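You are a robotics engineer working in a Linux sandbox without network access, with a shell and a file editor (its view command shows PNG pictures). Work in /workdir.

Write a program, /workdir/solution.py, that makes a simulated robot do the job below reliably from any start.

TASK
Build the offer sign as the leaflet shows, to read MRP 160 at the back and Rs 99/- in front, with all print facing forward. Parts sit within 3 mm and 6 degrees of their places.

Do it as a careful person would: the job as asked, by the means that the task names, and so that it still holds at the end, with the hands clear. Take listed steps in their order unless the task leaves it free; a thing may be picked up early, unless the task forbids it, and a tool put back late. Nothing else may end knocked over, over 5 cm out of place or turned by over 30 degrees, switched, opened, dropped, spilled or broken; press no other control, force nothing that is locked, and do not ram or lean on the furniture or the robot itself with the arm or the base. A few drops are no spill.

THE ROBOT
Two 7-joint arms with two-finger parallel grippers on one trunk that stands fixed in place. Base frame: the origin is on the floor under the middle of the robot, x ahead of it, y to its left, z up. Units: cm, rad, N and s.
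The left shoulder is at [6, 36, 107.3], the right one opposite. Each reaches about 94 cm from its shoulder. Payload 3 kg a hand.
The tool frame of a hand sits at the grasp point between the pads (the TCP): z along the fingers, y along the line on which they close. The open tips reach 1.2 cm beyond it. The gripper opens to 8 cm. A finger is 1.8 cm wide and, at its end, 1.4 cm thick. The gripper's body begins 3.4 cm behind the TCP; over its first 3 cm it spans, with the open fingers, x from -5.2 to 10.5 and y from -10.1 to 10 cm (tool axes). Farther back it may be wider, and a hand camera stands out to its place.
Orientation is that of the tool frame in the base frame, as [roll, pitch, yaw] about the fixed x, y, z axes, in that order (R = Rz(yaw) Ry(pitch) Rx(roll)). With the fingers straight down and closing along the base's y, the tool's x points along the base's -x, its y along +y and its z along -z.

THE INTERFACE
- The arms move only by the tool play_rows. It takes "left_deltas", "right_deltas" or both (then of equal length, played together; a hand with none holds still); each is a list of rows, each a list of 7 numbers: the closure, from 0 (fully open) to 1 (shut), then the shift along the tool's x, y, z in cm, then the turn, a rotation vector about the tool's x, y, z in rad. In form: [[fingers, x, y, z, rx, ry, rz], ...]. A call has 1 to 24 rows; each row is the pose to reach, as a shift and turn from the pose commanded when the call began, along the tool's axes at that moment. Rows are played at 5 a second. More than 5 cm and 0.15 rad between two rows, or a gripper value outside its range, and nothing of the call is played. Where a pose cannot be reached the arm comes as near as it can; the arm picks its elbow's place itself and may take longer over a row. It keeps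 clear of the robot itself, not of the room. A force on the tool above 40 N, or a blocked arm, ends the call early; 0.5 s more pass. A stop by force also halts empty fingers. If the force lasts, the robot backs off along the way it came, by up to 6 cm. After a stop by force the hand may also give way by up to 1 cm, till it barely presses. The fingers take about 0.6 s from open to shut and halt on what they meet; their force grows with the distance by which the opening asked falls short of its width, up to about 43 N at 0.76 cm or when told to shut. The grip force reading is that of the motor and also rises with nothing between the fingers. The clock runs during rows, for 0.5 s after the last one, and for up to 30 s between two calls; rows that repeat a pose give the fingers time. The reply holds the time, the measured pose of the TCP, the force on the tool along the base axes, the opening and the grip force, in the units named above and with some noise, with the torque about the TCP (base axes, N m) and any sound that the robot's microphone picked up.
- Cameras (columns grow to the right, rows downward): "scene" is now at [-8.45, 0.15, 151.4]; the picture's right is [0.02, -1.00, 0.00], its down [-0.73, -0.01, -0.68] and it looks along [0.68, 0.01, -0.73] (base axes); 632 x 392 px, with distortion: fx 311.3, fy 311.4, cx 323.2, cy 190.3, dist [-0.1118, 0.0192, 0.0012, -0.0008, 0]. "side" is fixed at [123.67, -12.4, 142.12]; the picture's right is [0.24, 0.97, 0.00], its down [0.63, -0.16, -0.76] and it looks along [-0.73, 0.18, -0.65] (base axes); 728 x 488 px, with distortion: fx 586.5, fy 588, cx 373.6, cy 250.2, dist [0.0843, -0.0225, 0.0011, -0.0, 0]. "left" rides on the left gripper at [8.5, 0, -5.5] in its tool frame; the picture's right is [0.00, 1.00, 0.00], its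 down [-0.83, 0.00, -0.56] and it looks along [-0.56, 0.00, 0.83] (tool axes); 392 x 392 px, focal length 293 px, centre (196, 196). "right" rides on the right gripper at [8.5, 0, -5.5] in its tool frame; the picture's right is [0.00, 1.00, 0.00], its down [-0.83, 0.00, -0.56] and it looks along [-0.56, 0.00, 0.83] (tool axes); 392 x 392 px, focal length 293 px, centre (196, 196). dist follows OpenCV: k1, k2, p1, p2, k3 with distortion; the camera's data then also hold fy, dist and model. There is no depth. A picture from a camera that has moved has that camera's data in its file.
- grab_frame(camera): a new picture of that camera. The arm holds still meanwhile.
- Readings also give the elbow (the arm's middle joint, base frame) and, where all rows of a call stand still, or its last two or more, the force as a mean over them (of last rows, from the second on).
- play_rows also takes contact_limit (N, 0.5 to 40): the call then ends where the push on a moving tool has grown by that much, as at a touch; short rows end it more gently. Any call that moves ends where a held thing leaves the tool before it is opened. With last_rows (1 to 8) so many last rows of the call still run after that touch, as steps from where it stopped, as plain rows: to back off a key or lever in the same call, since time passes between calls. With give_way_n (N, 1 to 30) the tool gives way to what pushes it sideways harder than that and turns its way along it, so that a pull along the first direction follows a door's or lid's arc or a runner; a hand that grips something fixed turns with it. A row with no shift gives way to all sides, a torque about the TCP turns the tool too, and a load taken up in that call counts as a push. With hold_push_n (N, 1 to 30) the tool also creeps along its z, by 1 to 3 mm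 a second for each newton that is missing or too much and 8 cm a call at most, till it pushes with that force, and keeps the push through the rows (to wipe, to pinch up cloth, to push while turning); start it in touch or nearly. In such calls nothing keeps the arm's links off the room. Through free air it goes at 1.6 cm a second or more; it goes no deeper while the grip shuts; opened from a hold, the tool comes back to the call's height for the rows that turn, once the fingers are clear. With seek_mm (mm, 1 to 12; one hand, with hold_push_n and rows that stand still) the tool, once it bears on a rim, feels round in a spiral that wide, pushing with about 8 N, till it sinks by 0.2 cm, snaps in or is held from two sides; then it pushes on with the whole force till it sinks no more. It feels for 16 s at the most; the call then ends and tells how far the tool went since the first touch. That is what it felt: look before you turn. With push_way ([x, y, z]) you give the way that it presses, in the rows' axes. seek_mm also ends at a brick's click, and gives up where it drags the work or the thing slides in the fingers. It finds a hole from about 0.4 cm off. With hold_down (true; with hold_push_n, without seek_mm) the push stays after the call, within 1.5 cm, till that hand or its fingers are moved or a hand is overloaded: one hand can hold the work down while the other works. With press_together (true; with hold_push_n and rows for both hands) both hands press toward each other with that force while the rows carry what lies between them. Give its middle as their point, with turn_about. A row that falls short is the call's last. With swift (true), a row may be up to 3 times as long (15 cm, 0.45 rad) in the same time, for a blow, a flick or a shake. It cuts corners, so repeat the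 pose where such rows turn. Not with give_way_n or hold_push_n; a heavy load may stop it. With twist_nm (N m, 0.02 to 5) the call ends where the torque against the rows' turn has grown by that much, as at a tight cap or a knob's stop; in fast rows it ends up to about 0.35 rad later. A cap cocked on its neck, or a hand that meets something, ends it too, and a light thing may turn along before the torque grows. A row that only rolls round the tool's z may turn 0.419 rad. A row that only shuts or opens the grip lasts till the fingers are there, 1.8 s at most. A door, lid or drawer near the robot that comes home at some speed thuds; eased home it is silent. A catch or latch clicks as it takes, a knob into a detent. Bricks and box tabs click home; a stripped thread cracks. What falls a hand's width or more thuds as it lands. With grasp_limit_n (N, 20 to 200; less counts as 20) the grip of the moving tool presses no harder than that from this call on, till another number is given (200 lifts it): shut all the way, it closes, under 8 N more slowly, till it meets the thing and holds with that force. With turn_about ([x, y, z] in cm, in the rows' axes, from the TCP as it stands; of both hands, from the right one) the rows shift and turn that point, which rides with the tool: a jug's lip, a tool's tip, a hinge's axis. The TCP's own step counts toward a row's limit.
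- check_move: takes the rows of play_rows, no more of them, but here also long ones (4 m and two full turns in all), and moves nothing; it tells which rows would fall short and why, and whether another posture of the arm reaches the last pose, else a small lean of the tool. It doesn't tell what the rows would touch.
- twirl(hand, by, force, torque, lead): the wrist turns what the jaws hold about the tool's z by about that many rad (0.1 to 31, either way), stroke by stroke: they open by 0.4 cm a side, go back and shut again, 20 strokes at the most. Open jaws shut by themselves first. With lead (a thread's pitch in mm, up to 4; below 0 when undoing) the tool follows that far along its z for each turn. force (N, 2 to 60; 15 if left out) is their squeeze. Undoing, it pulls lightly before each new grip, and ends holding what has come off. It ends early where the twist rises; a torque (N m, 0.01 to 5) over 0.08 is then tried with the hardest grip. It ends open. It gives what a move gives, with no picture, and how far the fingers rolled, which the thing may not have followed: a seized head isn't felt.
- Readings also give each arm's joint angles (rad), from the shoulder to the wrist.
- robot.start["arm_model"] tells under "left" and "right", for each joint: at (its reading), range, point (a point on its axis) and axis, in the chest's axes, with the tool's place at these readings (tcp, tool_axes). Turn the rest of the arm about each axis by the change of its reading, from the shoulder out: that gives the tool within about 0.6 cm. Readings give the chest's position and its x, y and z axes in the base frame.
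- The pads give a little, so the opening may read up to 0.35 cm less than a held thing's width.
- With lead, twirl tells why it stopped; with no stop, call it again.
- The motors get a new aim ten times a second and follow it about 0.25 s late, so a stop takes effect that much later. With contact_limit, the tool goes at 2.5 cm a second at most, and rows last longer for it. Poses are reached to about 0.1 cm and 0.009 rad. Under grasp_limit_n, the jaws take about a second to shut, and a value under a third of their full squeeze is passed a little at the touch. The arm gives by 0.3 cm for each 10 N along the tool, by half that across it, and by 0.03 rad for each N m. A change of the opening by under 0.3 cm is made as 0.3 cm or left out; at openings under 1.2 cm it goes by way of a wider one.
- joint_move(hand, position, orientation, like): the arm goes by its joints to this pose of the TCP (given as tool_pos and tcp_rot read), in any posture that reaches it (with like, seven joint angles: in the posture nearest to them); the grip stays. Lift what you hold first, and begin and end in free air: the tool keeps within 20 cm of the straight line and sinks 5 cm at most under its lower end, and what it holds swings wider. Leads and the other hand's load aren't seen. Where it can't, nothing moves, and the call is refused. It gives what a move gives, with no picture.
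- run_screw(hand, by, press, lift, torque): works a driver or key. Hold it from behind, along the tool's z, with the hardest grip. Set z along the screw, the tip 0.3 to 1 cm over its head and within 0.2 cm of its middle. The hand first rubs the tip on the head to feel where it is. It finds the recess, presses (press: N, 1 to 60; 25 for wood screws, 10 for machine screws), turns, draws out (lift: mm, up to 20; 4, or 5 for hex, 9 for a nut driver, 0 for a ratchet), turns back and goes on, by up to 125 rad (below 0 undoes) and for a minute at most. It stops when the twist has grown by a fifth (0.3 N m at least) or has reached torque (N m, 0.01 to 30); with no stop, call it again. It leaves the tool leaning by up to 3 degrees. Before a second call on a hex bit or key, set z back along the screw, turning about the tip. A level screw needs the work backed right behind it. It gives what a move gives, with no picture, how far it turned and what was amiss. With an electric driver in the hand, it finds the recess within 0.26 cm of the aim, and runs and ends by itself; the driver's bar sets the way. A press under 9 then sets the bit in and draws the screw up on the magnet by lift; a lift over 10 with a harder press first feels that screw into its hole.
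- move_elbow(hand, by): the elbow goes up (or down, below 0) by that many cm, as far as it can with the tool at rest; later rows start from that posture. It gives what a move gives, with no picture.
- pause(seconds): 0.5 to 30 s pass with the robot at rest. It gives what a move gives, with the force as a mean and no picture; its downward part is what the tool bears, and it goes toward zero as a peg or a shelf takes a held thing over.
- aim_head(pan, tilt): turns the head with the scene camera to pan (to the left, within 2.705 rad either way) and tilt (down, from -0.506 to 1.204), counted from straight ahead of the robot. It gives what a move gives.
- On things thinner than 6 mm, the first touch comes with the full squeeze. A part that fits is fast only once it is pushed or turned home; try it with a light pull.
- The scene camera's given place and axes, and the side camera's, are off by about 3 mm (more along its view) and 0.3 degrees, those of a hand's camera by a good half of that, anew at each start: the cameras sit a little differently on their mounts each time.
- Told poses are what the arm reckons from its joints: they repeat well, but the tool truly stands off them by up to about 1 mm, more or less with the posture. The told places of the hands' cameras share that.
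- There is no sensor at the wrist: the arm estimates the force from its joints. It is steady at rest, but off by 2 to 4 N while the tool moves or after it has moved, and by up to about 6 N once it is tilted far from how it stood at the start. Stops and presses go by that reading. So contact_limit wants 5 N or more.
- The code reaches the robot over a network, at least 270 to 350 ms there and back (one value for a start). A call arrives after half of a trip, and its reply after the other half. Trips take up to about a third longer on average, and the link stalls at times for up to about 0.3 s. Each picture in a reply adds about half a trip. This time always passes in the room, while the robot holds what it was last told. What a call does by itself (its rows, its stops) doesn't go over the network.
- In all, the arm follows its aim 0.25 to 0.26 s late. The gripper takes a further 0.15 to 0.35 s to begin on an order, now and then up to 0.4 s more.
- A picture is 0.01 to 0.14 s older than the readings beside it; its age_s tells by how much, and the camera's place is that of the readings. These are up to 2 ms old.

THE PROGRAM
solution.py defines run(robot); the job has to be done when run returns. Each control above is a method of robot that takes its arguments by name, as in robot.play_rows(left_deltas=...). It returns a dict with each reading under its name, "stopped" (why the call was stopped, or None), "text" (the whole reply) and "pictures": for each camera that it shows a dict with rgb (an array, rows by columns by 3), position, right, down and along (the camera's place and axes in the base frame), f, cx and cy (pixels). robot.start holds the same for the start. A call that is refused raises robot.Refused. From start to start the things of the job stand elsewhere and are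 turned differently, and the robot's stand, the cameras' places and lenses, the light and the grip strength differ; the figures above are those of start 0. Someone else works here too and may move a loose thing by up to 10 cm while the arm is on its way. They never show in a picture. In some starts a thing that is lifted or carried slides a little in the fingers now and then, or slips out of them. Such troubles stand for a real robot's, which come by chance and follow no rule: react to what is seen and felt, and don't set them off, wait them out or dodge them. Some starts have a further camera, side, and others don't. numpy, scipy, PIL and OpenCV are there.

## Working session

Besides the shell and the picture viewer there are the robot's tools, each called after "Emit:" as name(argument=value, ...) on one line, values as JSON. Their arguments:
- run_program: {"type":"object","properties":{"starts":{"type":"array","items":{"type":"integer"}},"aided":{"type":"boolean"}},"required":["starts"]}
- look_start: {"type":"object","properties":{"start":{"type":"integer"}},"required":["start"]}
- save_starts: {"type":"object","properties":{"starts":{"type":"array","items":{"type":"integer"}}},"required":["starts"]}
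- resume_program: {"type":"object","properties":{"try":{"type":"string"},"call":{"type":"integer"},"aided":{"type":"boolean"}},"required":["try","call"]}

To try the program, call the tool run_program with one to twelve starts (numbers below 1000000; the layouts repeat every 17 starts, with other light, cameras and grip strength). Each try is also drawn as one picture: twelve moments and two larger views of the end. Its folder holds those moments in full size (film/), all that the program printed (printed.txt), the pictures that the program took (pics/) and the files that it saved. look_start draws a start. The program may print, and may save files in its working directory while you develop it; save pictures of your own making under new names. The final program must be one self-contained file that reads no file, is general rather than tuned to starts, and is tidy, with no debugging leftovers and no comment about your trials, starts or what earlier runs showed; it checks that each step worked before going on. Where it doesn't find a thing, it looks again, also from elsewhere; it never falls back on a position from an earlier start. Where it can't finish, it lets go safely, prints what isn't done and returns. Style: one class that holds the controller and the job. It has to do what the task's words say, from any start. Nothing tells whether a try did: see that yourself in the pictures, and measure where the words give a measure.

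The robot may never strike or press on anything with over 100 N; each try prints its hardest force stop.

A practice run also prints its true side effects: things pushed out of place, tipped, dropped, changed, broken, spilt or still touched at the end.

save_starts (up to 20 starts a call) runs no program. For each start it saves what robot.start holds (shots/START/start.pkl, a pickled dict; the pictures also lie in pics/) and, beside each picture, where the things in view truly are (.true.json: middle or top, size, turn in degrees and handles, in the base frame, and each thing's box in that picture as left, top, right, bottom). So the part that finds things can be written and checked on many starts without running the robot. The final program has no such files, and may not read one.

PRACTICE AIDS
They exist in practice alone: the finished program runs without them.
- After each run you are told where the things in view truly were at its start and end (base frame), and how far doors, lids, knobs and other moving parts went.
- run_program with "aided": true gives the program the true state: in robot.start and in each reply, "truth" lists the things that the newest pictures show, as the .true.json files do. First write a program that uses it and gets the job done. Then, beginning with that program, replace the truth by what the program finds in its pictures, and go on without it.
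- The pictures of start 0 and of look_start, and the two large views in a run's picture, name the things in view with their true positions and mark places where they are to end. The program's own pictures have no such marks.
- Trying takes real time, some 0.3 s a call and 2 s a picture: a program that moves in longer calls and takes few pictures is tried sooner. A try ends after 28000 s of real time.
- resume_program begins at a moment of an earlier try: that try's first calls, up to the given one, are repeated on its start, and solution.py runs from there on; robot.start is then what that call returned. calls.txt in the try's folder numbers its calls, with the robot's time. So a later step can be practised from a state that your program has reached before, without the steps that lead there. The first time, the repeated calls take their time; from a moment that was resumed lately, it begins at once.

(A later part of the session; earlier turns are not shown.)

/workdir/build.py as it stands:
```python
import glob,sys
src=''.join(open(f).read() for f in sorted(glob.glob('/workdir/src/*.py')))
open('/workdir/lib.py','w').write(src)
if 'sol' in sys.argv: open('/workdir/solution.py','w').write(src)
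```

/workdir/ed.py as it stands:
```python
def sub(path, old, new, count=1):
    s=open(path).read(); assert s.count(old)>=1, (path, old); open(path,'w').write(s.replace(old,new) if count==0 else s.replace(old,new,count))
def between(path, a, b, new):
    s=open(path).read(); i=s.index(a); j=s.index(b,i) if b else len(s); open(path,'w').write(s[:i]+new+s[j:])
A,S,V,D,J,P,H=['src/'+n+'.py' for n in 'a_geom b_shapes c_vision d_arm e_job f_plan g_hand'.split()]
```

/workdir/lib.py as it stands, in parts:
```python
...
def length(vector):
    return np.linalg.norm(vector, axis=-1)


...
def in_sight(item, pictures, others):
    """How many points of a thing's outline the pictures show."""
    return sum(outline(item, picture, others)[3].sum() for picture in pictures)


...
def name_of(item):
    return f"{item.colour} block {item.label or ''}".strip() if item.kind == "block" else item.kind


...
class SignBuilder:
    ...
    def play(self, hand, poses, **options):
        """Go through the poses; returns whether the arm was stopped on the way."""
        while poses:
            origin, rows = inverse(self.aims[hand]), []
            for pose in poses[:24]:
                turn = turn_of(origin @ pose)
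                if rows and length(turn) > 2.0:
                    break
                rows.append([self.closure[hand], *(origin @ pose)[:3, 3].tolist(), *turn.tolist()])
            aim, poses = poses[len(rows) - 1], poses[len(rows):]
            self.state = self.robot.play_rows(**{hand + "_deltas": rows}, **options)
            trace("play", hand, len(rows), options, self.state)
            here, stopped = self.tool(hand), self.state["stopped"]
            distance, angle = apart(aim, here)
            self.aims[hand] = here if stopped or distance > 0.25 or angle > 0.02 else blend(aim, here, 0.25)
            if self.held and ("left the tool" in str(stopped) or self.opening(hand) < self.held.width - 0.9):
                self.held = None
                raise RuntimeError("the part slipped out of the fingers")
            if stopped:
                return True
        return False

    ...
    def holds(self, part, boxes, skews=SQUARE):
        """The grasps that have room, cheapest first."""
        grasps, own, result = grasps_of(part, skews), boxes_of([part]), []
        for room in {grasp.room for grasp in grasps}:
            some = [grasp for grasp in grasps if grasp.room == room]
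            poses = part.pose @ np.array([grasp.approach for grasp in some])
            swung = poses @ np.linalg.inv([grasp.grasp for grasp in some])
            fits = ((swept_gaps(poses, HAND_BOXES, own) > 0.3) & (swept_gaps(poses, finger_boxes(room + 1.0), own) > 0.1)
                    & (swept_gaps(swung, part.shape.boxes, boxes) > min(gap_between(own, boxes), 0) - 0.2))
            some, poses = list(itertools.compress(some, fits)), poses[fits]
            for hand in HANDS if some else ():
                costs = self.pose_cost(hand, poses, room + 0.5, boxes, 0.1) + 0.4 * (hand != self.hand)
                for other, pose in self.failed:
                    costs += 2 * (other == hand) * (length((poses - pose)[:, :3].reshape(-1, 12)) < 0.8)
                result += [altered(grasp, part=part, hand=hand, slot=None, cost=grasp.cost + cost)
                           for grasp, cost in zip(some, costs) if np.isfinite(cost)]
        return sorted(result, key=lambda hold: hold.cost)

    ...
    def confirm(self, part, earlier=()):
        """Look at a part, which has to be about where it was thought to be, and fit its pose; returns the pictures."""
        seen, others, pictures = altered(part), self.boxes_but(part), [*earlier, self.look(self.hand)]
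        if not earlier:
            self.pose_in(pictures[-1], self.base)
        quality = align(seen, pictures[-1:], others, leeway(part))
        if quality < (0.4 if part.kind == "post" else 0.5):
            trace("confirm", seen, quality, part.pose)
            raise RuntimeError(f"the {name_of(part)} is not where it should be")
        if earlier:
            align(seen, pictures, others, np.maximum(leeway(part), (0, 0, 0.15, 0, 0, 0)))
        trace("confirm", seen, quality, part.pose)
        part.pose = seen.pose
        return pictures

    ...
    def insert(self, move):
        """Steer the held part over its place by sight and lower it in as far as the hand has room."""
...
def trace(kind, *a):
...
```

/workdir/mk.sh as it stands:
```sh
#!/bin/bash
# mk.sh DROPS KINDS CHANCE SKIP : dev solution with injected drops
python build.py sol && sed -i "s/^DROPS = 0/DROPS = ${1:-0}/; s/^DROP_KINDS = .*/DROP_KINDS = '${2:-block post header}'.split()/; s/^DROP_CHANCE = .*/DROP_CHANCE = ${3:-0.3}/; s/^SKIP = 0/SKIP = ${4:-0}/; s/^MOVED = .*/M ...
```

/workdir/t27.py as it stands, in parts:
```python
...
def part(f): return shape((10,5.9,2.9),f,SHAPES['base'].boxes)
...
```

```bash
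cd /workdir && sed -n 301,600p src/c_vision.py; cat st.py sm2.sh lg.sh
```

```text
    return mounts, float(total[12])


def cells_of(points):
    return (np.asarray(points)[..., :2] - MAP_CORNER) / MAP_CELL


def map_places():
    return np.stack(np.meshgrid(*(np.arange(size) for size in MAP_SIZE)), -1) * MAP_CELL + MAP_CORNER


def map_value(plane, points):
    return ndimage.map_coordinates(plane, np.atleast_2d(cells_of(points)).T[::-1], order=0)


def table_maps(pictures, table):
    """How far each cell lies inside the table's outline, and from anything that is not bare wood."""
    share, seen = votes(pictures, "wood", table)
    bare = cv2.morphologyEx(((share > 0.3) & (seen > 0.9)).astype(np.uint8), cv2.MORPH_OPEN, np.ones((7, 7)))
    sure = cv2.morphologyEx(((share > 0.7) & (seen > 1.5)).astype(np.uint8), cv2.MORPH_OPEN, np.ones((7, 7)))
    top = np.zeros_like(bare)
    if sure.any():
        cv2.fillConvexPoly(top, cv2.convexHull(cv2.findNonZero(sure)), 1)
    return [ndimage.distance_transform_edt(np.pad(plane, 1))[1:-1, 1:-1] * MAP_CELL for plane in (top, bare & top)]


def beside_wood(bare):
    """The cells on which a part may stand on the table itself, and not on some tray."""
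    return ndimage.distance_transform_edt(bare == 0) * MAP_CELL < 3.0


def gap_between(first, second):
    """Least gap between two lists of boxes."""
    pairs = [(*a, *b) for a in first for b in second]
    return box_gaps(*(np.array(column) for column in zip(*pairs))).min() if pairs else np.inf


def find_base(pictures, table, others, before):
    """The base, where it was before or wherever its two steps show; or None."""
    fits = [(align(before, pictures, others, (0.2, 0.2, 0.05, 0.001, 0.001, 0.02)), before)] if before else [(0, None)]
    if fits[0][0] < 0.6:
        upper = [[(x1, y1 + 2.375, x2, y2 + 2.375) for x1, y1, x2, y2 in rectangles]
                 for rectangles in top_stencil(10, 3.525, 0.4, 1.2)]
        layers = [(solid(pictures, "slate", table + 5.8), *upper),
                  (solid(pictures, "slate", table + 2.0), *top_stencil(10, 5.9, 0.4, 1.2))]
        places = search(layers, np.radians(np.arange(0, 360, 5)), 0.3, 8.0, 2)
        for (_, x, y, yaw), turn in itertools.product(places, (0, np.pi)):
            base = thing("base", upright(x, y, table + 2.9, yaw + turn))
            fits.append((align(base, pictures, others, (0.5, 0.5, 0.8, 0.002, 0.002, 0.04)), base))
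    quality, base = max(fits, key=lambda fit: fit[0])
    return base if quality > 0.3 else None


def find_leaflet(pictures, table, inside, bare, others, before):
    """The leaflet, by the white foot of its board and by the board's outline; near where it was before, if known."""
    covered = np.where(bare > 0, -1, inside > 0).astype(np.float32)
    around = [(-20.5, -2.5, 20.5, -0.3)] * 2 + [(-23.5, 0, -21.3, 6), (21.3, 0, 23.5, 6)]
    layers = [(covered, [(-20.7, 0.3, 20.7, 2.5), (-20.7, 2.5, 20.7, 16)], around),
              (votes(pictures, "white", table + 1.0)[0], [(-20.7, 0.3, 20.7, 1.2)], [])]
    allowed = length(map_places() - carry(before.pose, (0, -9.65, 0))[:2]) < 12 if before else True
    fits = [(1.8, before)]
    for score, x, y, yaw in search(layers, np.radians(np.arange(0, 360, 2)), 0.6, 10.0, 4, allowed):
        leaflet = thing("leaflet", upright(x, y, table + 13.25, yaw) @ frame((0, 9.65, 0)))
        fits.append((score + 1.5 * align(leaflet, pictures, others, (0.5, 0.4, 0.1, 0.002, 0.002, 0.02)), leaflet))
        trace("candidate", leaflet, score, fits[-1][0])
    return max(fits, key=lambda fit: fit[0])[1]


def find_parts(pictures, kind, colour, rests, floors, allowed, known):
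    """Parts of one kind and colour that rest in one of these attitudes on one of these heights, best first."""
    places = []
    for rest, floor in itertools.product(rests, floors):
        half = np.abs(rest[:3, :3]) @ SHAPES[kind].half
        layer = (solid(pictures, colour, floor + max(2 * half[2] - 0.4 * (half[2] < 0.7), 0)), *top_stencil(*half[:2]))
        yaws = np.arange(0, np.pi, min(0.13, 0.3 / half[:2].max())) if half[0] != half[1] else [0.0]
        places += [(score, upright(x, y, floor + half[2], yaw) @ rest, half[:2].max())
                   for score, x, y, yaw in search([layer], yaws, 0.35, 1.5 * half[:2].min(), 10, allowed)]
    found = []
    for score, pose, reach in sorted(places, key=lambda place: -place[0]):
        part = thing(kind, pose, colour)
        if gap_between(boxes_of([part]), boxes_of(known + found)) < -0.4:
            continue
        slide = 0.4 if reach > 4 else 0.2
        quality = align(part, pictures, boxes_of(known + found), (slide, slide, 0.05, 0.002, 0.002, 0.2 / reach))
        trace("candidate", part, score, quality)
        least = 0.3 if reach < 1 else 1.1 - score if kind == "post" else max(0.6, 1.3 - score - 0.15 * (reach > 4))
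        if quality > least:
            found.append(part)
    return found


def fall_map(inside, bare, things):
    """How high above each cell a fallen part may lie: on what was bare wood, or on and among the things."""
    ceiling = 3.5 * (bare > 1.0)
    for item in things:
        near = point_gaps(np.insert(map_places(), 2, item.pose[2, 3], -1), boxes_of([item])).min(-1) < 2.5
        ceiling = np.maximum(ceiling, near * (12.0 if item.kind == "base" else 5.0))
    return ceiling * (inside > 0.5)


def colour_lumps(pictures, colour, table, ceiling, known):
    """The places that show this colour from all sides and lie in no known box, as points, the largest first."""
    heights = table + np.arange(0.6, 12, 0.6)
    volume = np.array([solid(pictures, colour, height) * (height < table + ceiling) for height in heights]) > 0.5
    cells = np.argwhere(volume)
    points = np.column_stack([MAP_CORNER + MAP_CELL * cells[:, :0:-1], heights[cells[:, 0]]])
    volume[tuple(cells[point_gaps(points, known).min(1) < 0.4].T)] = False
    numbers = ndimage.label(volume, np.ones((3, 3, 3)))[0][tuple(cells.T)]
    lumps = [points[numbers == number] for number in np.unique(numbers[numbers > 0])]
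    return sorted((lump for lump in lumps if len(lump) > 60), key=len, reverse=True)[:3]


def fit_silhouette(pictures, kind, colour, lump, table, solids):
    """Poses of any attitude at a lump that cover the colour in all pictures, with their scores, best first."""
    half, random, centre = SHAPES[kind].half, np.random.default_rng(0), lump.mean(0)
    eyes, rays, shown = [], [], []
    for picture in pictures:
        points = centre + random.uniform(-1, 1, (700, 2)) @ picture.pose[:3, :2].T * (1.3 * half.max() + 1.5)
        pixels, eye = project(picture, points), picture.pose[:3, 3]
        keep = in_frame(picture, pixels) & (sample(picture.free, pixels[None])[0] > 0.5) & ~hidden(eye, points, solids)
        eyes += [eye] * keep.sum()
        rays += list(points[keep] - eye)
        shown += list(sample(picture.masks[colour], pixels[None])[0][keep] > 0.5)
    eyes, rays = np.array(eyes, np.float32).reshape(-1, 3), np.array(rays, np.float32).reshape(-1, 3)
    main = np.linalg.eigh(np.cov(lump.T))[1][:, np.argsort(np.argsort(half))]
    along = Rotation.from_matrix(main * np.linalg.det(main))
    turns, places = Rotation.concatenate([along] * 20 + [Rotation.random(20, random)]), np.tile(centre, (40, 1))
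    for scatter in (1.0, 1.0, 0.7, 0.7, 0.5, 0.5, 0.3, 0.3, 0.2, 0.1, 0.05):
        noise = scatter * random.normal(size=(6, 40, 6)) * (np.arange(6) > 0)[:, None, None]
        levers = np.hypot(np.roll(half, 1), np.roll(half, 2))
        turns = Rotation.concatenate([turns * Rotation.from_rotvec(1.5 * step[:, 3:] / levers) for step in noise])
        places, axes = (places + 0.6 * noise[..., :3]).reshape(-1, 3), turns.as_matrix().astype(np.float32)
        places[:, 2] = np.maximum(places[:, 2], table + np.abs(axes[:, 2]) @ half - 0.2)
        slopes = 1 / (rays @ axes + 1e-9)
        middle, spread = (places[:, None].astype(np.float32) - eyes) @ axes * slopes, np.abs(slopes) * half
        hits = (middle - spread).max(2) < (middle + spread).min(2)
        gains = hits @ np.where(shown, 1.0, -1.0)
        best = np.argsort(-gains)[:40]
        turns, places, scores = turns[best], places[best], gains[best] / np.maximum(hits[best].sum(1), 20)
    return [(score, frame(place, turn)) for score, place, turn in zip(scores, places, turns.as_rotvec())]


def settled(part, floors):
    """A part's pose laid flat on the floor on which it all but lies, else as it is."""
    pose = part.pose
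    if part.kind == "post":
        pose = frame(pose[:3, 3], np.arctan2(pose[1, 2], pose[0, 2]) * UP) @ frame(turn=(0, np.arccos(pose[2, 2]), 0))
    rest = rest_of(pose)
    height = np.abs(rest[2, :3]) @ part.shape.half
    for floor in floors:
        flat = upright(*pose[:2, 3], floor + height, yaw_of(pose @ inverse(rest))) @ rest
        distance, angle = apart(flat, pose)
        if distance < 0.4 and angle < 0.25 / part.shape.half.max() + 0.04:
            return flat
    return pose


def find_flat(pictures, kind, colour, floors, ceiling, known):
    """Parts of one kind and colour, besides the known things, that rest on one of their faces."""
    rests, others = LYING[:1] if kind == "post" else STANDING + LYING[:3:2], boxes_of(known)
    found = find_parts(pictures, kind, colour, rests, floors[:1], ceiling > 0, known)
    if kind == "post":
        found += [altered(part, colour=colour) for tip in ("grey", "white")
                  for part in find_parts(pictures, kind, tip, STANDING, floors, ceiling > 0, known)]
    fits = [(align(part, pictures, others, leeway(part)), part) for part in found if coloured(part, pictures, others)]
    found = []
    for quality, part in sorted(fits, key=lambda fit: -fit[0]):
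        if quality > 0.6 and gap_between(boxes_of([part]), boxes_of(found)) > -0.4:
            found.append(part)
    return found


def find_tumbled(pictures, kind, colour, floors, ceiling, known):
    """Parts of one kind and colour, besides the known things, in any attitude, best first."""
    alike = boxes_of(item for item in known if item.colour == colour or item.kind == "leaflet"
                     or item.kind == "post" and colour == "white" or item.kind != "holder" and colour == "grey")
    pictures, others, found = [without(picture, alike, 0.3) for picture in pictures], boxes_of(known), []
    for picture in pictures if colour in ("white", "grey") else ():
        picture.free *= cv2.warpPerspective((ceiling > 0).astype(np.float32), map_warp(picture, floors[0]),
                                            picture.free.shape[::-1])
    for lump in colour_lumps(pictures, colour, floors[0], ceiling, others):
        fits = []
        for score, pose in fit_silhouette(pictures, kind, colour, lump, floors[0], others)[::8]:
            part = thing(kind, pose, colour)
            align(part, pictures, others, (0.2, 0.2, 0.2, *[0.25 / part.shape.half.max()] * 3))
            part.pose = settled(part, floors)
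            fits.append((align(part, pictures, others, leeway(part)), score, part))
        quality, score, part = max(fits, key=lambda fit: fit[0])
        trace("candidate", part, score, quality)
        if quality > 0.6 and score > 0.4 and all(gap_between(boxes_of([part]), boxes_of([item])) > -0.4
                                                 - 1.5 * (item.kind in ("base", "post")) for item in known):
            found.append((quality + score, part))
    return [part for _, part in sorted(found, key=lambda fit: -fit[0])]


def find_in(pictures, kind, colour, slots, known):
    """Parts of one kind and colour that stand in these places, if only part of the way in or leaning."""
    found, others = [], boxes_of(known)
    for slot in slots:
        home, fits = slot.owner.pose @ slot.pose, []
        if gap_between(boxes_of([thing(kind, home)]), boxes_of(item for item in known if item.kind == kind)) < -0.4:
            continue
        foot = home @ frame((0, 0, slot.depth / 2 - SHAPES[kind].half[2]))
        for rise, lean in itertools.product((0.0, 0.4 * slot.depth, 0.8 * slot.depth), (0.01, 0.07)):
            part = thing(kind, shifted(home, rise * UP), colour)
            spread = (0.06, 0.06, 0.2, lean, lean / (4 if kind == "header" else 1), 0.001 if kind == "post" else 0.015)
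            fits.append((align(part, pictures, others, spread, foot) - 0.03 * rise - 0.5 * lean, part))
        quality, part = max(fits, key=lambda fit: fit[0])
        trace("candidate", part, 0, quality)
        if quality > 0.6 and coloured(part, pictures, others):
            distance, angle = apart(part.pose, home)
            found.append(altered(part, pose=home) if distance < 0.25 and angle < 0.03 else part)
    return found


def find_holder(pictures, posts, table, others):
    """The holder under these posts, or None; with a single post it may lie to any side."""
    fits = []
    for post in posts:
        foot = post.pose[:2, 3]
        mates = [mate.pose[:2, 3] - foot for mate in posts if abs(length(mate.pose[:2, 3] - foot) - 4.8) < 0.6]
        for way in mates or spokes(16)[:, :2]:
            holder = thing("holder", upright(*(foot + 2.4 * unit(way)), table + 1.5, np.arctan2(-way[0], way[1])))
            spread = (0.1, 0.1, 0.05, 0.002, 0.002, 0.12)
            fits.append((align(holder, pictures, others, spread, post.pose), holder))
    quality, holder = max(fits, key=lambda fit: fit[0], default=(0, None))
    return holder if quality > 0.6 else None


def print_template(label, x, z):
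    """Ink of a print on a grid over the face."""
    ink = np.zeros(x.shape, np.float32)
    for x1, z1, x2, z2, width in PRINTS[label]:
        size = np.hypot(x2 - x1, z2 - z1)
        along = ((x - x1) * (x2 - x1) + (z - z1) * (z2 - z1)) / size
        across = ((x - x1) * (z2 - z1) - (z - z1) * (x2 - x1)) / size
        ink[(np.abs(across) < width / 2) & (np.abs(along - size / 2) < (size + width) / 2)] = 1
    return ink


def print_evidence(part, picture, others):
    """How well each (half turn, label) explains the face that this picture shows, and how well it shows."""
    labels, half = LABELS[part.kind, part.colour], part.shape.half
    x, z = np.meshgrid(np.arange(0.25 - half[0], half[0] - 0.22, 0.05), np.arange(0.3 - half[2], half[2] - 0.27, 0.05))
    face = np.stack([x, np.full(x.shape, -half[1]), z], -1)
    fits, clarity = np.zeros((len(HALF_TURNS), len(labels))), np.zeros(len(HALF_TURNS))
    for index, turn in enumerate(HALF_TURNS):
        pose = part.pose @ turn
        if unit(carry(inverse(pose), picture.pose[:3, 3]) + (0, half[1], 0))[1] > -0.2:
            continue
        points = carry(pose, face)
        pixels = project(picture, points)
        shown = in_frame(picture, pixels) & ~hidden(picture.pose[:3, 3], points, others + picture.fingers, 0.1)
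        if shown.mean() < (0.7 if part.kind == "block" else 0.4):
            continue
        across, down = (np.median((np.diff(pixels, axis=axis) / 0.05).reshape(-1, 2), 0) for axis in (1, 0))
        area = abs(across[0] * down[1] - across[1] * down[0])
        sharp_x, sharp_z = area / length(down), area / length(across)
        level = sample(picture.rgb[..., 1], pixels)[shown]
        plane = np.linalg.qr(np.column_stack([np.ones(len(level)), x[shown], z[shown]]))[0]
        ink = (level - plane @ (plane.T @ level)) / (level.mean() + 15) * (1 if part.colour in ("red", "green") else -1)
        for column, label in enumerate(labels):
            blurred = cv2.GaussianBlur(print_template(label, x, z), (0, 0), 15 / sharp_x, sigmaY=15 / sharp_z)
            models = np.array([np.roll(blurred, shift, (0, 1))[shown]
                               for shift in itertools.product((-3, -1, 1, 3), (-2, -1, 0, 1, 2))])
            models = unit(models - models @ plane @ plane.T)
            fits[index, column] = (models @ ink).max() / np.sqrt(ink @ ink + 0.05 ** 2 * len(ink))
        clarity[index] = min(sharp_x, sharp_z) * shown.mean()
    return fits, clarity
import re,sys,glob,numpy as np
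for f in [f for p in sys.argv[1:] for f in sorted(glob.glob('runs/%s*/log.txt'%p))]:
    L=open(f).read().splitlines(); s=''
    for l in L:
        t=l.split()[0]
        if ' blocked ' in l: s+=' B'+t
        m=re.search(r'inserted \[(.*?)\]',l)
        if m and float(m.group(1).split()[2])>0.75: s+=' I'+t
        m=re.search(r'hold (\S*) q\[(.*?)\] moved \[(.*?)\]\[(.*?)\]',l)
        if m and (np.linalg.norm(np.array(m.group(3).split(),float))>.25 or np.linalg.norm(np.array(m.group(4).split(),float))>2.5 or not m.group(2)): s+=' H'+t
        if 'SETBACK' in l: s+='\n    '+re.sub(' +',' ',l)[:110]
        if 'passed its limit' in l: s+=' F'+t
    q=[float(m.group(1)) for m in (re.search(r'(?:confirm|sits) .*?q\[([\d.]+)\]',l) for l in L) if m]
    print(f[5:-8],'end',L[-1].split()[0],'moves',sum('MOVE' in l for l in L),'minq %.2f'%min(q),s)
#!/bin/bash
for d in runs/$1*; do echo "== $d $(grep -c MOVE $d/log.txt) moves"; grep -E 'SETBACK|DROP|ODD|TRUE|END' $d/log.txt | sed -E 's/ +/ /g; s/ err .*//; s/<-.*\///' | cut -c1-${2:-100} | uniq -f2; done
#!/bin/bash
# lg.sh RUN t0 t1 : detailed log between two times
awk -v a=$2 -v b=$3 '$1>=a && $1<=b' runs/$1*/log.txt | grep -vE ' cand ' | sed -E "s/'push_way[^}]*//; s/ +/ /g; s/q\[[-0-9. ]{25,}\] e-?[0-9]+//; s/stopped in row/STOP/; s/\{'contact_limit': ([0-9]+)\}/c\1/; s/the force on the tool changed.*/touch/; s/ \. play//; s/ \. picture/ pic/" | cut -c1-${4:-150}
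```

```bash
cd /workdir && cp -r src src_ctx7 && cat > /tmp/e1.py <<'EOF'
import sys; sys.path.insert(0,'/workdir')
from ed import *
sub(H,'''        """Look at a part, which has to be about where it was thought to be, and fit its pose; returns the pictures."""
''','''        """Look at a part and fit its pose; unless hidden, it has to be about where it was. Returns the pictures."""
''')
sub(H,'''            trace("confirm", seen, quality, part.pose)
            raise RuntimeError(f"the {name_of(part)} is not where it should be")
''','''            trace("confirm", seen, quality, part.pose)
            if in_sight(part, pictures[-1:], others) < 12:
                return pictures
            raise RuntimeError(f"the {name_of(part)} is not where it should be")
''')
sub(J,'''                self.held = None
                raise RuntimeError("the part slipped out of the fingers")
''','''                self.held = None
                self.shifted |= set(self.stands)
                raise RuntimeError("the part slipped out of the fingers")
''')
sub(P,'''                for other, pose in self.failed:
                    costs += 2 * (other == hand) * (length((poses - pose)[:, :3].reshape(-1, 12)) < 0.8)
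''','''                failures = sum(length((poses - pose)[:, :3].reshape(-1, 12)) < 0.8
                               for other, pose in self.failed if other == hand)
                costs += np.where(failures < 3, 2.0 * failures, np.inf)
''')
EOF
python /tmp/e1.py && ./mk.sh 2 "block post header" 0.3 0 "block base" && python -c "import solution"
```

```text
(no output)
```

Emit:
run_program(starts=[105,107,113,114,115,116], aided=true)

```text
start 105: the program ran to its end; ended at 1094 s after 592 calls; force stops 0; side effects: none; picture: runs/031_start105/film.png
truly, at the start (base frame, cm): sign base middle [61.4, 10.6, 76.9], turned -2.0 degrees; red word block middle [62.9, -7.6, 76.3], turned -163.0 degrees; white one block middle [54.9, -3.5, 76.3], turned -71.0 degrees; white six block middle [62.8, 20.6, 76.3], turned 127.0 degrees; white zero block middle [83.1, -10.1, 76.3], turned 151.0 degrees; green word block middle [42.0, -2.7, 76.3], turned 80.0 degrees; yellow nine block middle [73.0, -10.3, 76.3], turned -95.0 degrees; yellow nine block middle [59.8, -1.9, 76.3], turned -155.0 degrees; yellow stroke block middle [68.3, -4.3, 76.3], turned -150.0 degrees; sign post middle [75.4, 16.9, 79.3], turned -103.0 degrees; sign post middle [80.1, 15.8, 79.3], turned -103.0 degrees; sign header middle [43.0, 13.4, 77.1], turned -56.0 degrees; sign leaflet middle [66.0, 38.0, 87.3], turned -2.0 degrees; white eight block middle [48.2, 1.5, 76.3], turned -4.0 degrees; yellow five block middle [77.5, 8.5, 76.3], turned -2.0 degrees; post holder middle [77.8, 16.4, 75.5], turned 77.0 degrees
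truly, at the end (base frame, cm): sign base middle [61.4, 10.7, 76.9], turned -2.0 degrees; red word block middle [54.9, 11.4, 80.9], turned -2.0 degrees; white one block middle [59.2, 11.3, 80.9], turned -3.0 degrees; white six block middle [63.7, 11.1, 80.9], turned -2.0 degrees; white zero block middle [68.1, 10.9, 80.9], turned -2.0 degrees; green word block middle [54.7, 6.9, 77.1], turned -3.0 degrees; yellow nine block middle [63.5, 6.5, 77.1], turned -2.0 degrees; yellow nine block middle [59.1, 6.7, 77.1], turned -2.0 degrees; yellow stroke block middle [67.8, 6.3, 77.1], turned -2.0 degrees; sign post middle [54.6, 15.2, 81.5], turned -169.0 degrees; sign post middle [68.5, 14.7, 81.5], turned -35.0 degrees; sign header middle [61.6, 15.0, 87.6], turned -2.0 degrees; sign leaflet middle [66.0, 38.0, 87.3], turned -2.0 degrees
Setback: the base is not where it should be.
Setback: the part slipped out of the fingers.
Setback: the part slipped out of the fingers.
The sign is built.

start 107: the program ran to its end; ended at 1262 s after 670 calls; force stops 0; side effects: none; picture: runs/031_start107/film.png
truly, at the start (base frame, cm): sign base middle [62.5, 5.9, 76.9], turned -5.0 degrees; red word block middle [50.3, -6.6, 76.3], turned -102.0 degrees; white one block middle [43.8, 9.8, 76.3], turned 11.0 degrees; white six block middle [72.2, -9.9, 76.3], turned -59.0 degrees; white zero block middle [41.1, -6.5, 76.3], turned 75.0 degrees; green word block middle [72.7, -4.0, 76.3], turned 1.0 degrees; yellow nine block middle [75.9, 3.4, 76.3], turned -73.0 degrees; yellow nine block middle [60.2, -8.2, 76.3], turned 102.0 degrees; yellow stroke block middle [82.8, 4.5, 76.3], turned -92.0 degrees; sign post middle [74.0, 16.9, 79.3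], turned -93.0 degrees; sign post middle [78.8, 16.6, 79.3], turned -93.0 degrees; sign header middle [52.7, 17.4, 77.1], turned -5.0 degrees; sign leaflet middle [67.2, 31.6, 87.3], turned 0.0 degrees; white eight block middle [48.2, 1.5, 76.3], turned -4.0 degrees; post holder middle [76.4, 16.8, 75.5], turned 87.0 degrees
truly, at the end (base frame, cm): sign base middle [62.4, 5.8, 76.9], turned -6.0 degrees; red word block middle [56.0, 6.9, 80.9], turned -6.0 degrees; white one block middle [60.3, 6.5, 80.9], turned -6.0 degrees; white six block middle [64.7, 6.1, 80.9], turned -6.0 degrees; white zero block middle [69.0, 5.7, 80.9], turned -6.0 degrees; green word block middle [55.5, 2.5, 77.1], turned -6.0 degrees; yellow nine block middle [64.2, 1.5, 77.1], turned -6.0 degrees; yellow nine block middle [59.9, 2.0, 77.1], turned -6.0 degrees; yellow stroke block middle [68.6, 1.1, 77.1], turned -6.0 degrees; sign post middle [69.8, 9.5, 81.5], turned 54.0 degrees; sign post middle [55.9, 10.8, 81.5], turned 8.0 degrees; sign header middle [62.9, 10.1, 87.6], turned -5.0 degrees; sign leaflet middle [67.2, 31.6, 87.3], turned 0.0 degrees
Setback: the part slipped out of the fingers.
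Setback: the part slipped out of the fingers.
Setback: the part slipped out of the fingers.
Setback: the right arm was stopped: stopped in row 2 (right hand): the force on the tool changed by as much as was asked; the commanded pose now lies on the row's line, as far along as the tool got.
Setback: the right arm was stopped: stopped in row 2 (right hand): the force on the tool changed by as much as was asked; the commanded pose now lies on the row's line, as far along as the tool got.
Setback: the part slipped out of the fingers.
The sign is built.

start 113: the program ran to its end; ended at 1085 s after 617 calls; force stops 0; side effects: none; picture: runs/031_start113/film.png
truly, at the start (base frame, cm): sign base middle [57.8, 2.1, 76.9], turned 0.0 degrees; red word block middle [61.3, 18.4, 76.3], turned -82.0 degrees; white one block middle [42.5, 4.6, 76.3], turned 165.0 degrees; white six block middle [44.3, 0.1, 76.3], turned -172.0 degrees; white zero block middle [61.0, -8.7, 76.3], turned 75.0 degrees; green word block middle [56.6, 11.3, 76.3], turned 88.0 degrees; yellow nine block middle [47.6, 13.0, 76.3], turned -4.0 degrees; yellow nine block middle [45.5, -11.4, 76.3], turned -41.0 degrees; yellow stroke block middle [56.4, -7.7, 76.3], turned 175.0 degrees; sign post middle [77.1, 10.2, 79.3], turned -102.0 degrees; sign post middle [81.7, 9.2, 79.3], turned -102.0 degrees; sign header middle [36.6, 3.3, 77.1], turned -82.0 degrees; sign leaflet middle [54.2, 32.1, 87.3], turned 3.0 degrees; white eight block middle [43.2, -3.5, 76.3], turned -4.0 degrees; yellow five block middle [72.5, 3.5, 76.3], turned -2.0 degrees
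truly, at the end (base frame, cm): sign base middle [57.8, 2.1, 76.9], turned 0.0 degrees; red word block middle [51.2, 2.5, 80.9], turned 0.0 degrees; white one block middle [55.6, 2.6, 80.9], turned 0.0 degrees; white six block middle [60.0, 2.6, 80.9], turned 0.0 degrees; white zero block middle [64.4, 2.5, 80.9], turned 0.0 degrees; green word block middle [51.2, -2.0, 77.1], turned 0.0 degrees; yellow nine block middle [60.0, -2.0, 77.1], turned 0.0 degrees; yellow nine block middle [55.6, -2.0, 77.1], turned 0.0 degrees; yellow stroke block middle [64.4, -2.0, 77.1], turned 0.0 degrees; sign post middle [50.8, 6.4, 81.5], turned -164.0 degrees; sign post middle [64.8, 6.4, 81.5], turned -137.0 degrees; sign header middle [57.7, 6.4, 87.6], turned 0.0 degrees; sign leaflet middle [54.2, 32.1, 87.3], turned 3.0 degrees
Setback: the part slipped out of the fingers.
Setback: the part slipped out of the fingers.
The sign is built.

start 114: the program ran to its end; ended at 2162 s after 1089 calls; force stops 0; side effects: none; picture: runs/031_start114/film.png
truly, at the start (base frame, cm): sign base middle [53.7, -7.5, 76.9], turned 103.0 degrees; red word block middle [65.1, -2.2, 76.3], turned 137.0 degrees; white one block middle [53.3, 7.0, 76.3], turned 75.0 degrees; white six block middle [69.4, -10.6, 76.3], turned 163.0 degrees; white zero block middle [31.5, -17.0, 76.3], turned 91.0 degrees; green word block middle [42.8, -0.2, 76.3], turned -78.0 degrees; yellow nine block middle [76.4, -4.7, 76.3], turned -50.0 degrees; yellow nine block middle [32.2, -12.6, 76.3], turned 154.0 degrees; yellow stroke block middle [74.6, -13.8, 76.3], turned 136.0 degrees; sign post middle [66.7, 13.3, 79.3], turned -88.0 degrees; sign post middle [71.5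, 13.5, 79.3], turned -88.0 degrees; sign header middle [35.7, 10.0, 77.1], turned -109.0 degrees; sign leaflet middle [50.0, 33.4, 87.3], turned -4.0 degrees; post holder middle [69.1, 13.4, 75.5], turned 92.0 degrees; yellow five block middle [67.5, 3.5, 76.3], turned -2.0 degrees; nail brush middle [87.0, 15.4, 75.3], turned -3.0 degrees
truly, at the end (base frame, cm): sign base middle [59.9, -7.9, 76.9], turned 103.0 degrees; red word block middle [60.9, -14.4, 80.9], turned 104.0 degrees; white one block middle [60.0, -10.1, 80.9], turned 103.0 degrees; white six block middle [58.9, -5.9, 80.9], turned 103.0 degrees; white zero block middle [57.9, -1.5, 80.9], turned 104.0 degrees; green word block middle [65.4, -13.4, 77.1], turned 103.0 degrees; yellow nine block middle [63.4, -4.8, 77.1], turned 103.0 degrees; yellow nine block middle [64.4, -9.1, 77.1], turned 103.0 degrees; yellow stroke block middle [62.4, -0.5, 77.1], turned 103.0 degrees; sign post middle [57.3, -15.7, 81.5], turned 119.0 degrees; sign post middle [54.1, -2.0, 81.5], turned 158.0 degrees; sign header middle [55.7, -8.9, 87.6], turned 103.0 degrees; sign leaflet middle [50.0, 33.4, 87.3], turned -4.0 degrees
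Setback: the part slipped out of the fingers.
Setback: the part slipped out of the fingers.
Setback: the left arm was stopped: stopped in row 2 (left hand): the force on the tool changed by as much as was asked; the commanded pose now lies on the row's line, as far along as the tool got.
Setback: the base is not where it should be.
Setback: the red block MRP does not get to its place.
The sign is built.

start 115: the program ran to its end; ended at 1695 s after 910 calls; force stops 0; side effects: none; picture: runs/031_start115/film.png
truly, at the start (base frame, cm): sign base middle [51.5, 0.5, 76.9], turned -1.0 degrees; red word block middle [77.1, 9.4, 76.3], turned -91.0 degrees; white one block middle [73.1, 4.6, 76.3], turned 173.0 degrees; white six block middle [49.8, 9.9, 76.3], turned 178.0 degrees; white zero block middle [32.4, -5.0, 76.3], turned 34.0 degrees; green word block middle [49.8, -11.8, 76.3], turned 21.0 degrees; yellow nine block middle [76.7, 0.0, 76.3], turned -89.0 degrees; yellow nine block middle [44.0, -18.2, 76.3], turned -162.0 degrees; yellow stroke block middle [71.3, -1.0, 76.3], turned -42.0 degrees; sign post middle [65.7, 11.6, 79.3], turned -98.0 degrees; sign post middle [70.4, 11.0, 79.3], turned -98.0 degrees; sign header middle [41.8, 15.3, 77.1], turned -1.0 degrees; sign leaflet middle [51.6, 32.2, 87.3], turned -12.0 degrees; white eight block middle [38.2, -3.5, 76.3], turned -4.0 degrees; post holder middle [68.1, 11.3, 75.5], turned 82.0 degrees; yellow five block middle [67.5, 3.5, 76.3], turned -2.0 degrees
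truly, at the end (base frame, cm): sign base middle [51.3, 0.2, 76.9], turned -1.0 degrees; red word block middle [44.8, 0.9, 80.9], turned -1.0 degrees; white one block middle [49.1, 0.8, 80.9], turned -2.0 degrees; white six block middle [53.5, 0.7, 80.9], turned -1.0 degrees; white zero block middle [58.0, 0.6, 80.9], turned -2.0 degrees; green word block middle [44.7, -3.7, 77.1], turned -1.0 degrees; yellow nine block middle [53.4, -3.9, 77.1], turned -1.0 degrees; yellow nine block middle [49.1, -3.8, 77.1], turned -1.0 degrees; yellow stroke block middle [57.8, -4.0, 77.1], turned -1.0 degrees; sign post middle [44.4, 4.7, 81.5], turned 107.0 degrees; sign post middle [58.4, 4.4, 81.5], turned -178.0 degrees; sign header middle [51.4, 4.6, 87.6], turned -1.0 degrees; sign leaflet middle [51.6, 32.2, 87.3], turned -12.0 degrees
Setback: the base is not where it should be.
Setback: the part slipped out of the fingers.
Setback: the part slipped out of the fingers.
Setback: the part slipped out of the fingers.
Setback: the part slipped out of the fingers.
The sign is built.

start 116: the program ran to its end; ended at 1053 s after 567 calls; force stops 0; side effects: none; picture: runs/031_start116/film.png
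truly, at the start (base frame, cm): sign base middle [62.8, 7.1, 76.9], turned 0.0 degrees; red word block middle [82.1, -3.5, 76.3], turned -127.0 degrees; white one block middle [47.5, -7.6, 76.3], turned -36.0 degrees; white six block middle [69.0, -12.1, 76.3], turned -175.0 degrees; white zero block middle [68.0, -2.5, 76.3], turned -142.0 degrees; green word block middle [64.4, -9.7, 76.3], turned 125.0 degrees; yellow nine block middle [75.8, -4.3, 76.3], turned -69.0 degrees; yellow nine block middle [50.1, -2.7, 76.3], turned -153.0 degrees; yellow stroke block middle [86.8, 14.3, 76.3], turned -102.0 degrees; sign post middle [73.4, 18.6, 79.3], turned -64.0 degrees; sign post middle [77.7, 20.7, 79.3], turned -64.0 degrees; sign header middle [56.0, 21.8, 77.1], turned 8.0 degrees; sign leaflet middle [63.6, 39.4, 87.3], turned 0.0 degrees; post holder middle [75.6, 19.7, 75.5], turned 116.0 degrees; yellow five block middle [77.5, 8.5, 76.3], turned -2.0 degrees; white eight block middle [48.2, 1.5, 76.3], turned -4.0 degrees
truly, at the end (base frame, cm): sign base middle [62.8, 7.1, 76.9], turned 0.0 degrees; red word block middle [56.2, 7.6, 80.9], turned 0.0 degrees; white one block middle [60.6, 7.6, 80.9], turned 1.0 degrees; white six block middle [65.0, 7.6, 80.9], turned 0.0 degrees; white zero block middle [69.4, 7.6, 80.9], turned 0.0 degrees; green word block middle [56.2, 3.0, 77.1], turned 0.0 degrees; yellow nine block middle [60.6, 3.0, 77.1], turned 0.0 degrees; yellow nine block middle [65.0, 3.0, 77.1], turned 0.0 degrees; yellow stroke block middle [69.4, 3.0, 77.1], turned 0.0 degrees; sign post middle [55.8, 11.4, 81.5], turned -149.0 degrees; sign post middle [69.8, 11.4, 81.5], turned 1.0 degrees; sign header middle [62.8, 11.4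, 87.6], turned 0.0 degrees; sign leaflet middle [63.6, 39.4, 87.3], turned 0.0 degrees
Setback: the base is not where it should be.
Setback: the right arm was stopped: stopped in row 2 (right hand): the force on the tool changed by as much as was asked; the commanded pose now lies on the row's line, as far along as the tool got.
Setback: the part slipped out of the fingers.
The sign is built.
```

```bash
cd /workdir && ./sm2.sh 031 130; grep -E 'MOVE|SETBACK|DROP|SURVEY' runs/031_start114/log.txt | cut -c1-130 | head -60
```

```text
== runs/031_start105 20 moves
 102.4 DROP moved base None [0.1 -4.1 0.0]
 111.2 SETBACK the base is not where it should be pose_in
 213.6 DROP MRP [56.0 8.5 84.2]
 217.6 SETBACK the part slipped out of the fingers set_opening
 277.6 ODD block red MRP [54.0 2.0 74.9] up[0.00 -1.00 -0.00]
 541.4 DROP 0 [69.7 8.3 86.5]
 545.0 SETBACK the part slipped out of the fingers set_opening
 609.0 ODD block yellow /- [69.8 -9.3 74.9] up[-0.00 -1.00 0.00]
 609.0 ODD block white 0 [63.0 -5.7 74.9] up[0.00 -1.00 -0.00]
1093.6 END
== runs/031_start107 18 moves
 92.9 DROP moved base None [-3.3 2.4 0.0]
 118.3 DROP MRP [51.5 1.9 83.9]
 122.1 SETBACK the part slipped out of the fingers set_opening
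 190.3 ODD block red MRP [47.9 5.9 75.3] up[1.00 0.00 0.00]
 238.5 DROP MRP [60.3 -4.4 82.6]
 242.2 SETBACK the part slipped out of the fingers set_opening
 313.4 ODD block red MRP [60.4 -4.5 75.3] up[1.00 0.00 0.00]
 670.7 SETBACK the part slipped out of the fingers line
 777.2 SETBACK the right arm was stopped: stopped in row 2 (right hand): the force on the tool changed by as much as was asked; th
 884.3 SETBACK the part slipped out of the fingers travel
 948.6 ODD block yellow None [70.0 -9.4 74.8] up[-0.00 1.00 0.00]
1261.7 END
== runs/031_start113 19 moves
 129.3 DROP moved block 9 [2.9 1.2 0.0]
 265.7 DROP 0 [61.3 -7.6 89.7]
 269.5 SETBACK the part slipped out of the fingers set_opening
 377.5 ODD block white 0 [59.1 -10.6 75.5] up[1.00 -0.00 -0.00]
 511.0 DROP Rs [56.4 11.2 89.7]
 514.5 SETBACK the part slipped out of the fingers set_opening
 576.5 ODD block green Rs [69.9 10.6 75.0] up[0.00 -1.00 0.00]
1085.1 END
== runs/031_start114 30 moves
 116.3 DROP moved block 6 [-0.2 7.2 0.0]
 135.5 DROP MRP [61.7 -6.1 83.8]
 139.1 SETBACK the part slipped out of the fingers set_opening
 201.7 ODD block red None [67.2 -10.1 74.9] up[0.00 1.00 -0.00]
 390.1 DROP None [59.5 9.3 82.2]
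 393.8 SETBACK the part slipped out of the fingers set_opening
 452.9 ODD block red None [58.2 8.7 75.0] up[0.00 1.00 -0.00]
 543.6 SETBACK the left arm was stopped: stopped in row 2 (left hand): the force on the tool changed by as much as was asked; the 
 609.1 ODD block red None [78.0 6.0 74.9] up[0.00 1.00 -0.00]
 786.1 SETBACK the base is not where it should be pose_in
 854.0 ODD block red None [42.0 -15.1 74.9] up[0.00 1.00 0.00]
1416.2 SETBACK the red block MRP does not get to its place <- 
1492.6 ODD block red None [78.2 9.0 74.9] up[0.00 1.00 -0.00]
2161.3 END
== runs/031_start115 26 moves
 127.8 DROP moved base None [3.8 -1.7 0.0]
 136.2 SETBACK the base is not where it should be pose_in
 237.9 DROP MRP [74.6 8.8 89.5]
 242.0 SETBACK the part slipped out of the fingers set_opening
 382.6 DROP 1 [68.2 4.0 86.7]
 386.3 SETBACK the part slipped out of the fingers set_opening
 447.8 ODD block yellow None [67.4 -0.1 74.9] up[-0.00 1.00 0.00]
 447.8 ODD block white 1 [73.5 6.1 74.9] up[0.00 -1.00 -0.00]
 665.5 SETBACK the part slipped out of the fingers travel
 728.3 ODD block yellow None [67.3 -0.1 74.9] up[0.00 1.00 0.00]
 728.3 ODD block white None [69.4 -14.2 74.9] up[0.00 1.00 -0.00]
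1045.3 SETBACK the part slipped out of the fingers travel
1110.2 ODD block yellow None [67.4 -0.2 74.9] up[0.00 1.00 0.00]
1544.0 ODD block yellow 5 [69.0 -9.0 75.4] up[1.00 -0.00 -0.00]
1694.5 END
== runs/031_start116 17 moves
 120.2 DROP moved base None [-3.2 3.9 0.0]
 150.8 DROP MRP [54.7 11.1 84.2]
 157.8 SETBACK the base is not where it should be pose_in
 167.4 SETBACK the right arm was stopped: stopped in row 2 (right hand): the force on the tool changed by as much as was asked; th
 544.6 DROP /- [67.7 -4.6 83.6]
 548.4 SETBACK the part slipped out of the fingers set_opening
 613.9 ODD block yellow None [65.6 -9.5 74.9] up[0.00 1.00 0.00]
1053.1 END
 116.3 SURVEY table 74.01 left[0.01 0.02 0.11][0.0 0.0 0.0] right[-0.02 -0.09 -0.12][0.3 0.1 -0.1]
 116.3 DROP moved block 6 [-0.2 7.2 0.0]
 116.3 MOVE MRP left to slot w1.8/1.8 cost 0.7 lean 0->0
 135.5 DROP MRP [61.7 -6.1 83.8]
 139.1 SETBACK the part slipped out of the fingers <- put/set_opening
 201.7 SURVEY table 74.01 left[0.01 0.02 0.11][0.0 0.0 0.0] right[-0.02 -0.09 -0.12][0.3 0.1 -0.1]
 201.7 MOVE None right to table [48.0 15.0 74.9] w4.6/4.6 cost 3.8 lean 0->0
 292.1 MOVE None right to table [51.0 15.0 74.9] w4.6/4.6 cost 3.6 lean 0->0
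 359.1 MOVE None right to table [60.0 9.0 74.9] w2.8/2.8 cost 3.1 lean 0->0
 390.1 DROP None [59.5 9.3 82.2]
 393.8 SETBACK the part slipped out of the fingers <- put/set_opening
 452.9 SURVEY table 74.01 left[0.01 0.02 0.11][0.0 0.0 0.0] right[-0.02 -0.09 -0.12][0.3 0.1 -0.1]
 452.9 MOVE None left to table [78.0 6.0 74.9] w2.8/2.8 cost 2.9 lean 0->0
 526.5 MOVE None left to table [78.0 6.0 74.9] w2.8/2.8 cost 2.8 lean 0->0
 543.6 SETBACK the left arm was stopped: stopped in row 2 (left hand): the force on the tool changed by as much as was asked; the 
 609.1 SURVEY table 74.01 left[0.01 0.02 0.11][0.0 0.0 0.0] right[-0.02 -0.09 -0.12][0.3 0.1 -0.1]
 609.1 MOVE None left to table [69.0 -3.0 74.9] w2.8/2.8 cost 3.6 lean 0->0
 686.8 MOVE None left to table [69.0 -3.0 74.9] w2.8/2.8 cost 2.8 lean 0->0
 737.4 MOVE None left to table [42.0 -15.0 74.9] w2.8/2.8 cost 2.8 lean 0->0
 786.1 SETBACK the base is not where it should be <- read_closely/pose_in
 854.0 SURVEY table 74.01 left[0.01 0.02 0.11][0.0 0.0 0.0] right[-0.02 -0.09 -0.12][0.3 0.1 -0.1]
 854.0 MOVE None left to table [78.0 6.0 74.9] w2.8/2.8 cost 3.2 lean 0->0
 934.3 MOVE None left to table [48.0 -12.0 74.9] w2.8/2.8 cost 3.2 lean 0->0
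1013.8 MOVE None left to table [48.0 -12.0 74.9] w2.8/2.8 cost 2.8 lean 0->0
1099.3 MOVE None left to table [48.0 -12.0 74.9] w2.8/2.8 cost 2.8 lean 0->0
1160.6 MOVE None left to table [75.0 3.0 74.9] w2.8/2.8 cost 2.8 lean 0->0
1224.9 MOVE None left to table [75.0 3.0 74.9] w2.8/2.8 cost 2.8 lean 0->0
1282.7 MOVE None left to table [78.0 9.0 74.9] w2.8/2.8 cost 2.8 lean 0->0
1351.3 MOVE None left to table [78.0 9.0 74.9] w2.8/2.8 cost 2.8 lean 0->0
1416.2 SETBACK the red block MRP does not get to its place <- 
1492.6 SURVEY table 74.01 left[0.01 0.02 0.11][0.0 0.0 0.0] right[-0.02 -0.09 -0.12][0.3 0.1 -0.1]
1492.6 MOVE None left to table [42.0 -12.0 74.9] w2.8/2.8 cost 21.3 lean 0->0
1564.0 MOVE None right to table [42.0 -15.0 76.3] w2.8/2.8 cost 16.4 lean 30->60
1651.5 MOVE MRP left to slot w1.8/1.8 cost 1.1 lean 0->0
1696.6 MOVE 1 left to slot w1.8/1.8 cost 1.0 lean 0->0
1730.1 MOVE 6 right to slot w1.8/1.8 cost 1.1 lean 0->0
1772.3 MOVE 0 left to slot w1.8/1.8 cost 1.2 lean 0->0
1810.4 MOVE Rs left to slot w2.8/2.8 cost 1.7 lean 0->0
1850.6 MOVE 9 left to slot w1.8/1.8 cost 4.0 lean 0->0
1882.6 MOVE 9 right to slot w1.8/1.8 cost 4.2 lean 0->0
1927.5 MOVE /- right to slot w1.8/1.8 cost 3.8 lean 0->0
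1960.5 MOVE post right to slot w1.2/1.2 cost 0.5 lean 0->0
2001.3 MOVE post left to slot w1.2/1.2 cost 0.9 lean 0->0
2042.9 MOVE BLEACH right to slot w2.4/2.4 cost 2.3 lean 0->0
2149.2 SURVEY table 74.01 left[0.01 0.02 0.11][0.0 0.0 0.0] right[-0.02 -0.09 -0.12][0.3 0.1 -0.1]
```

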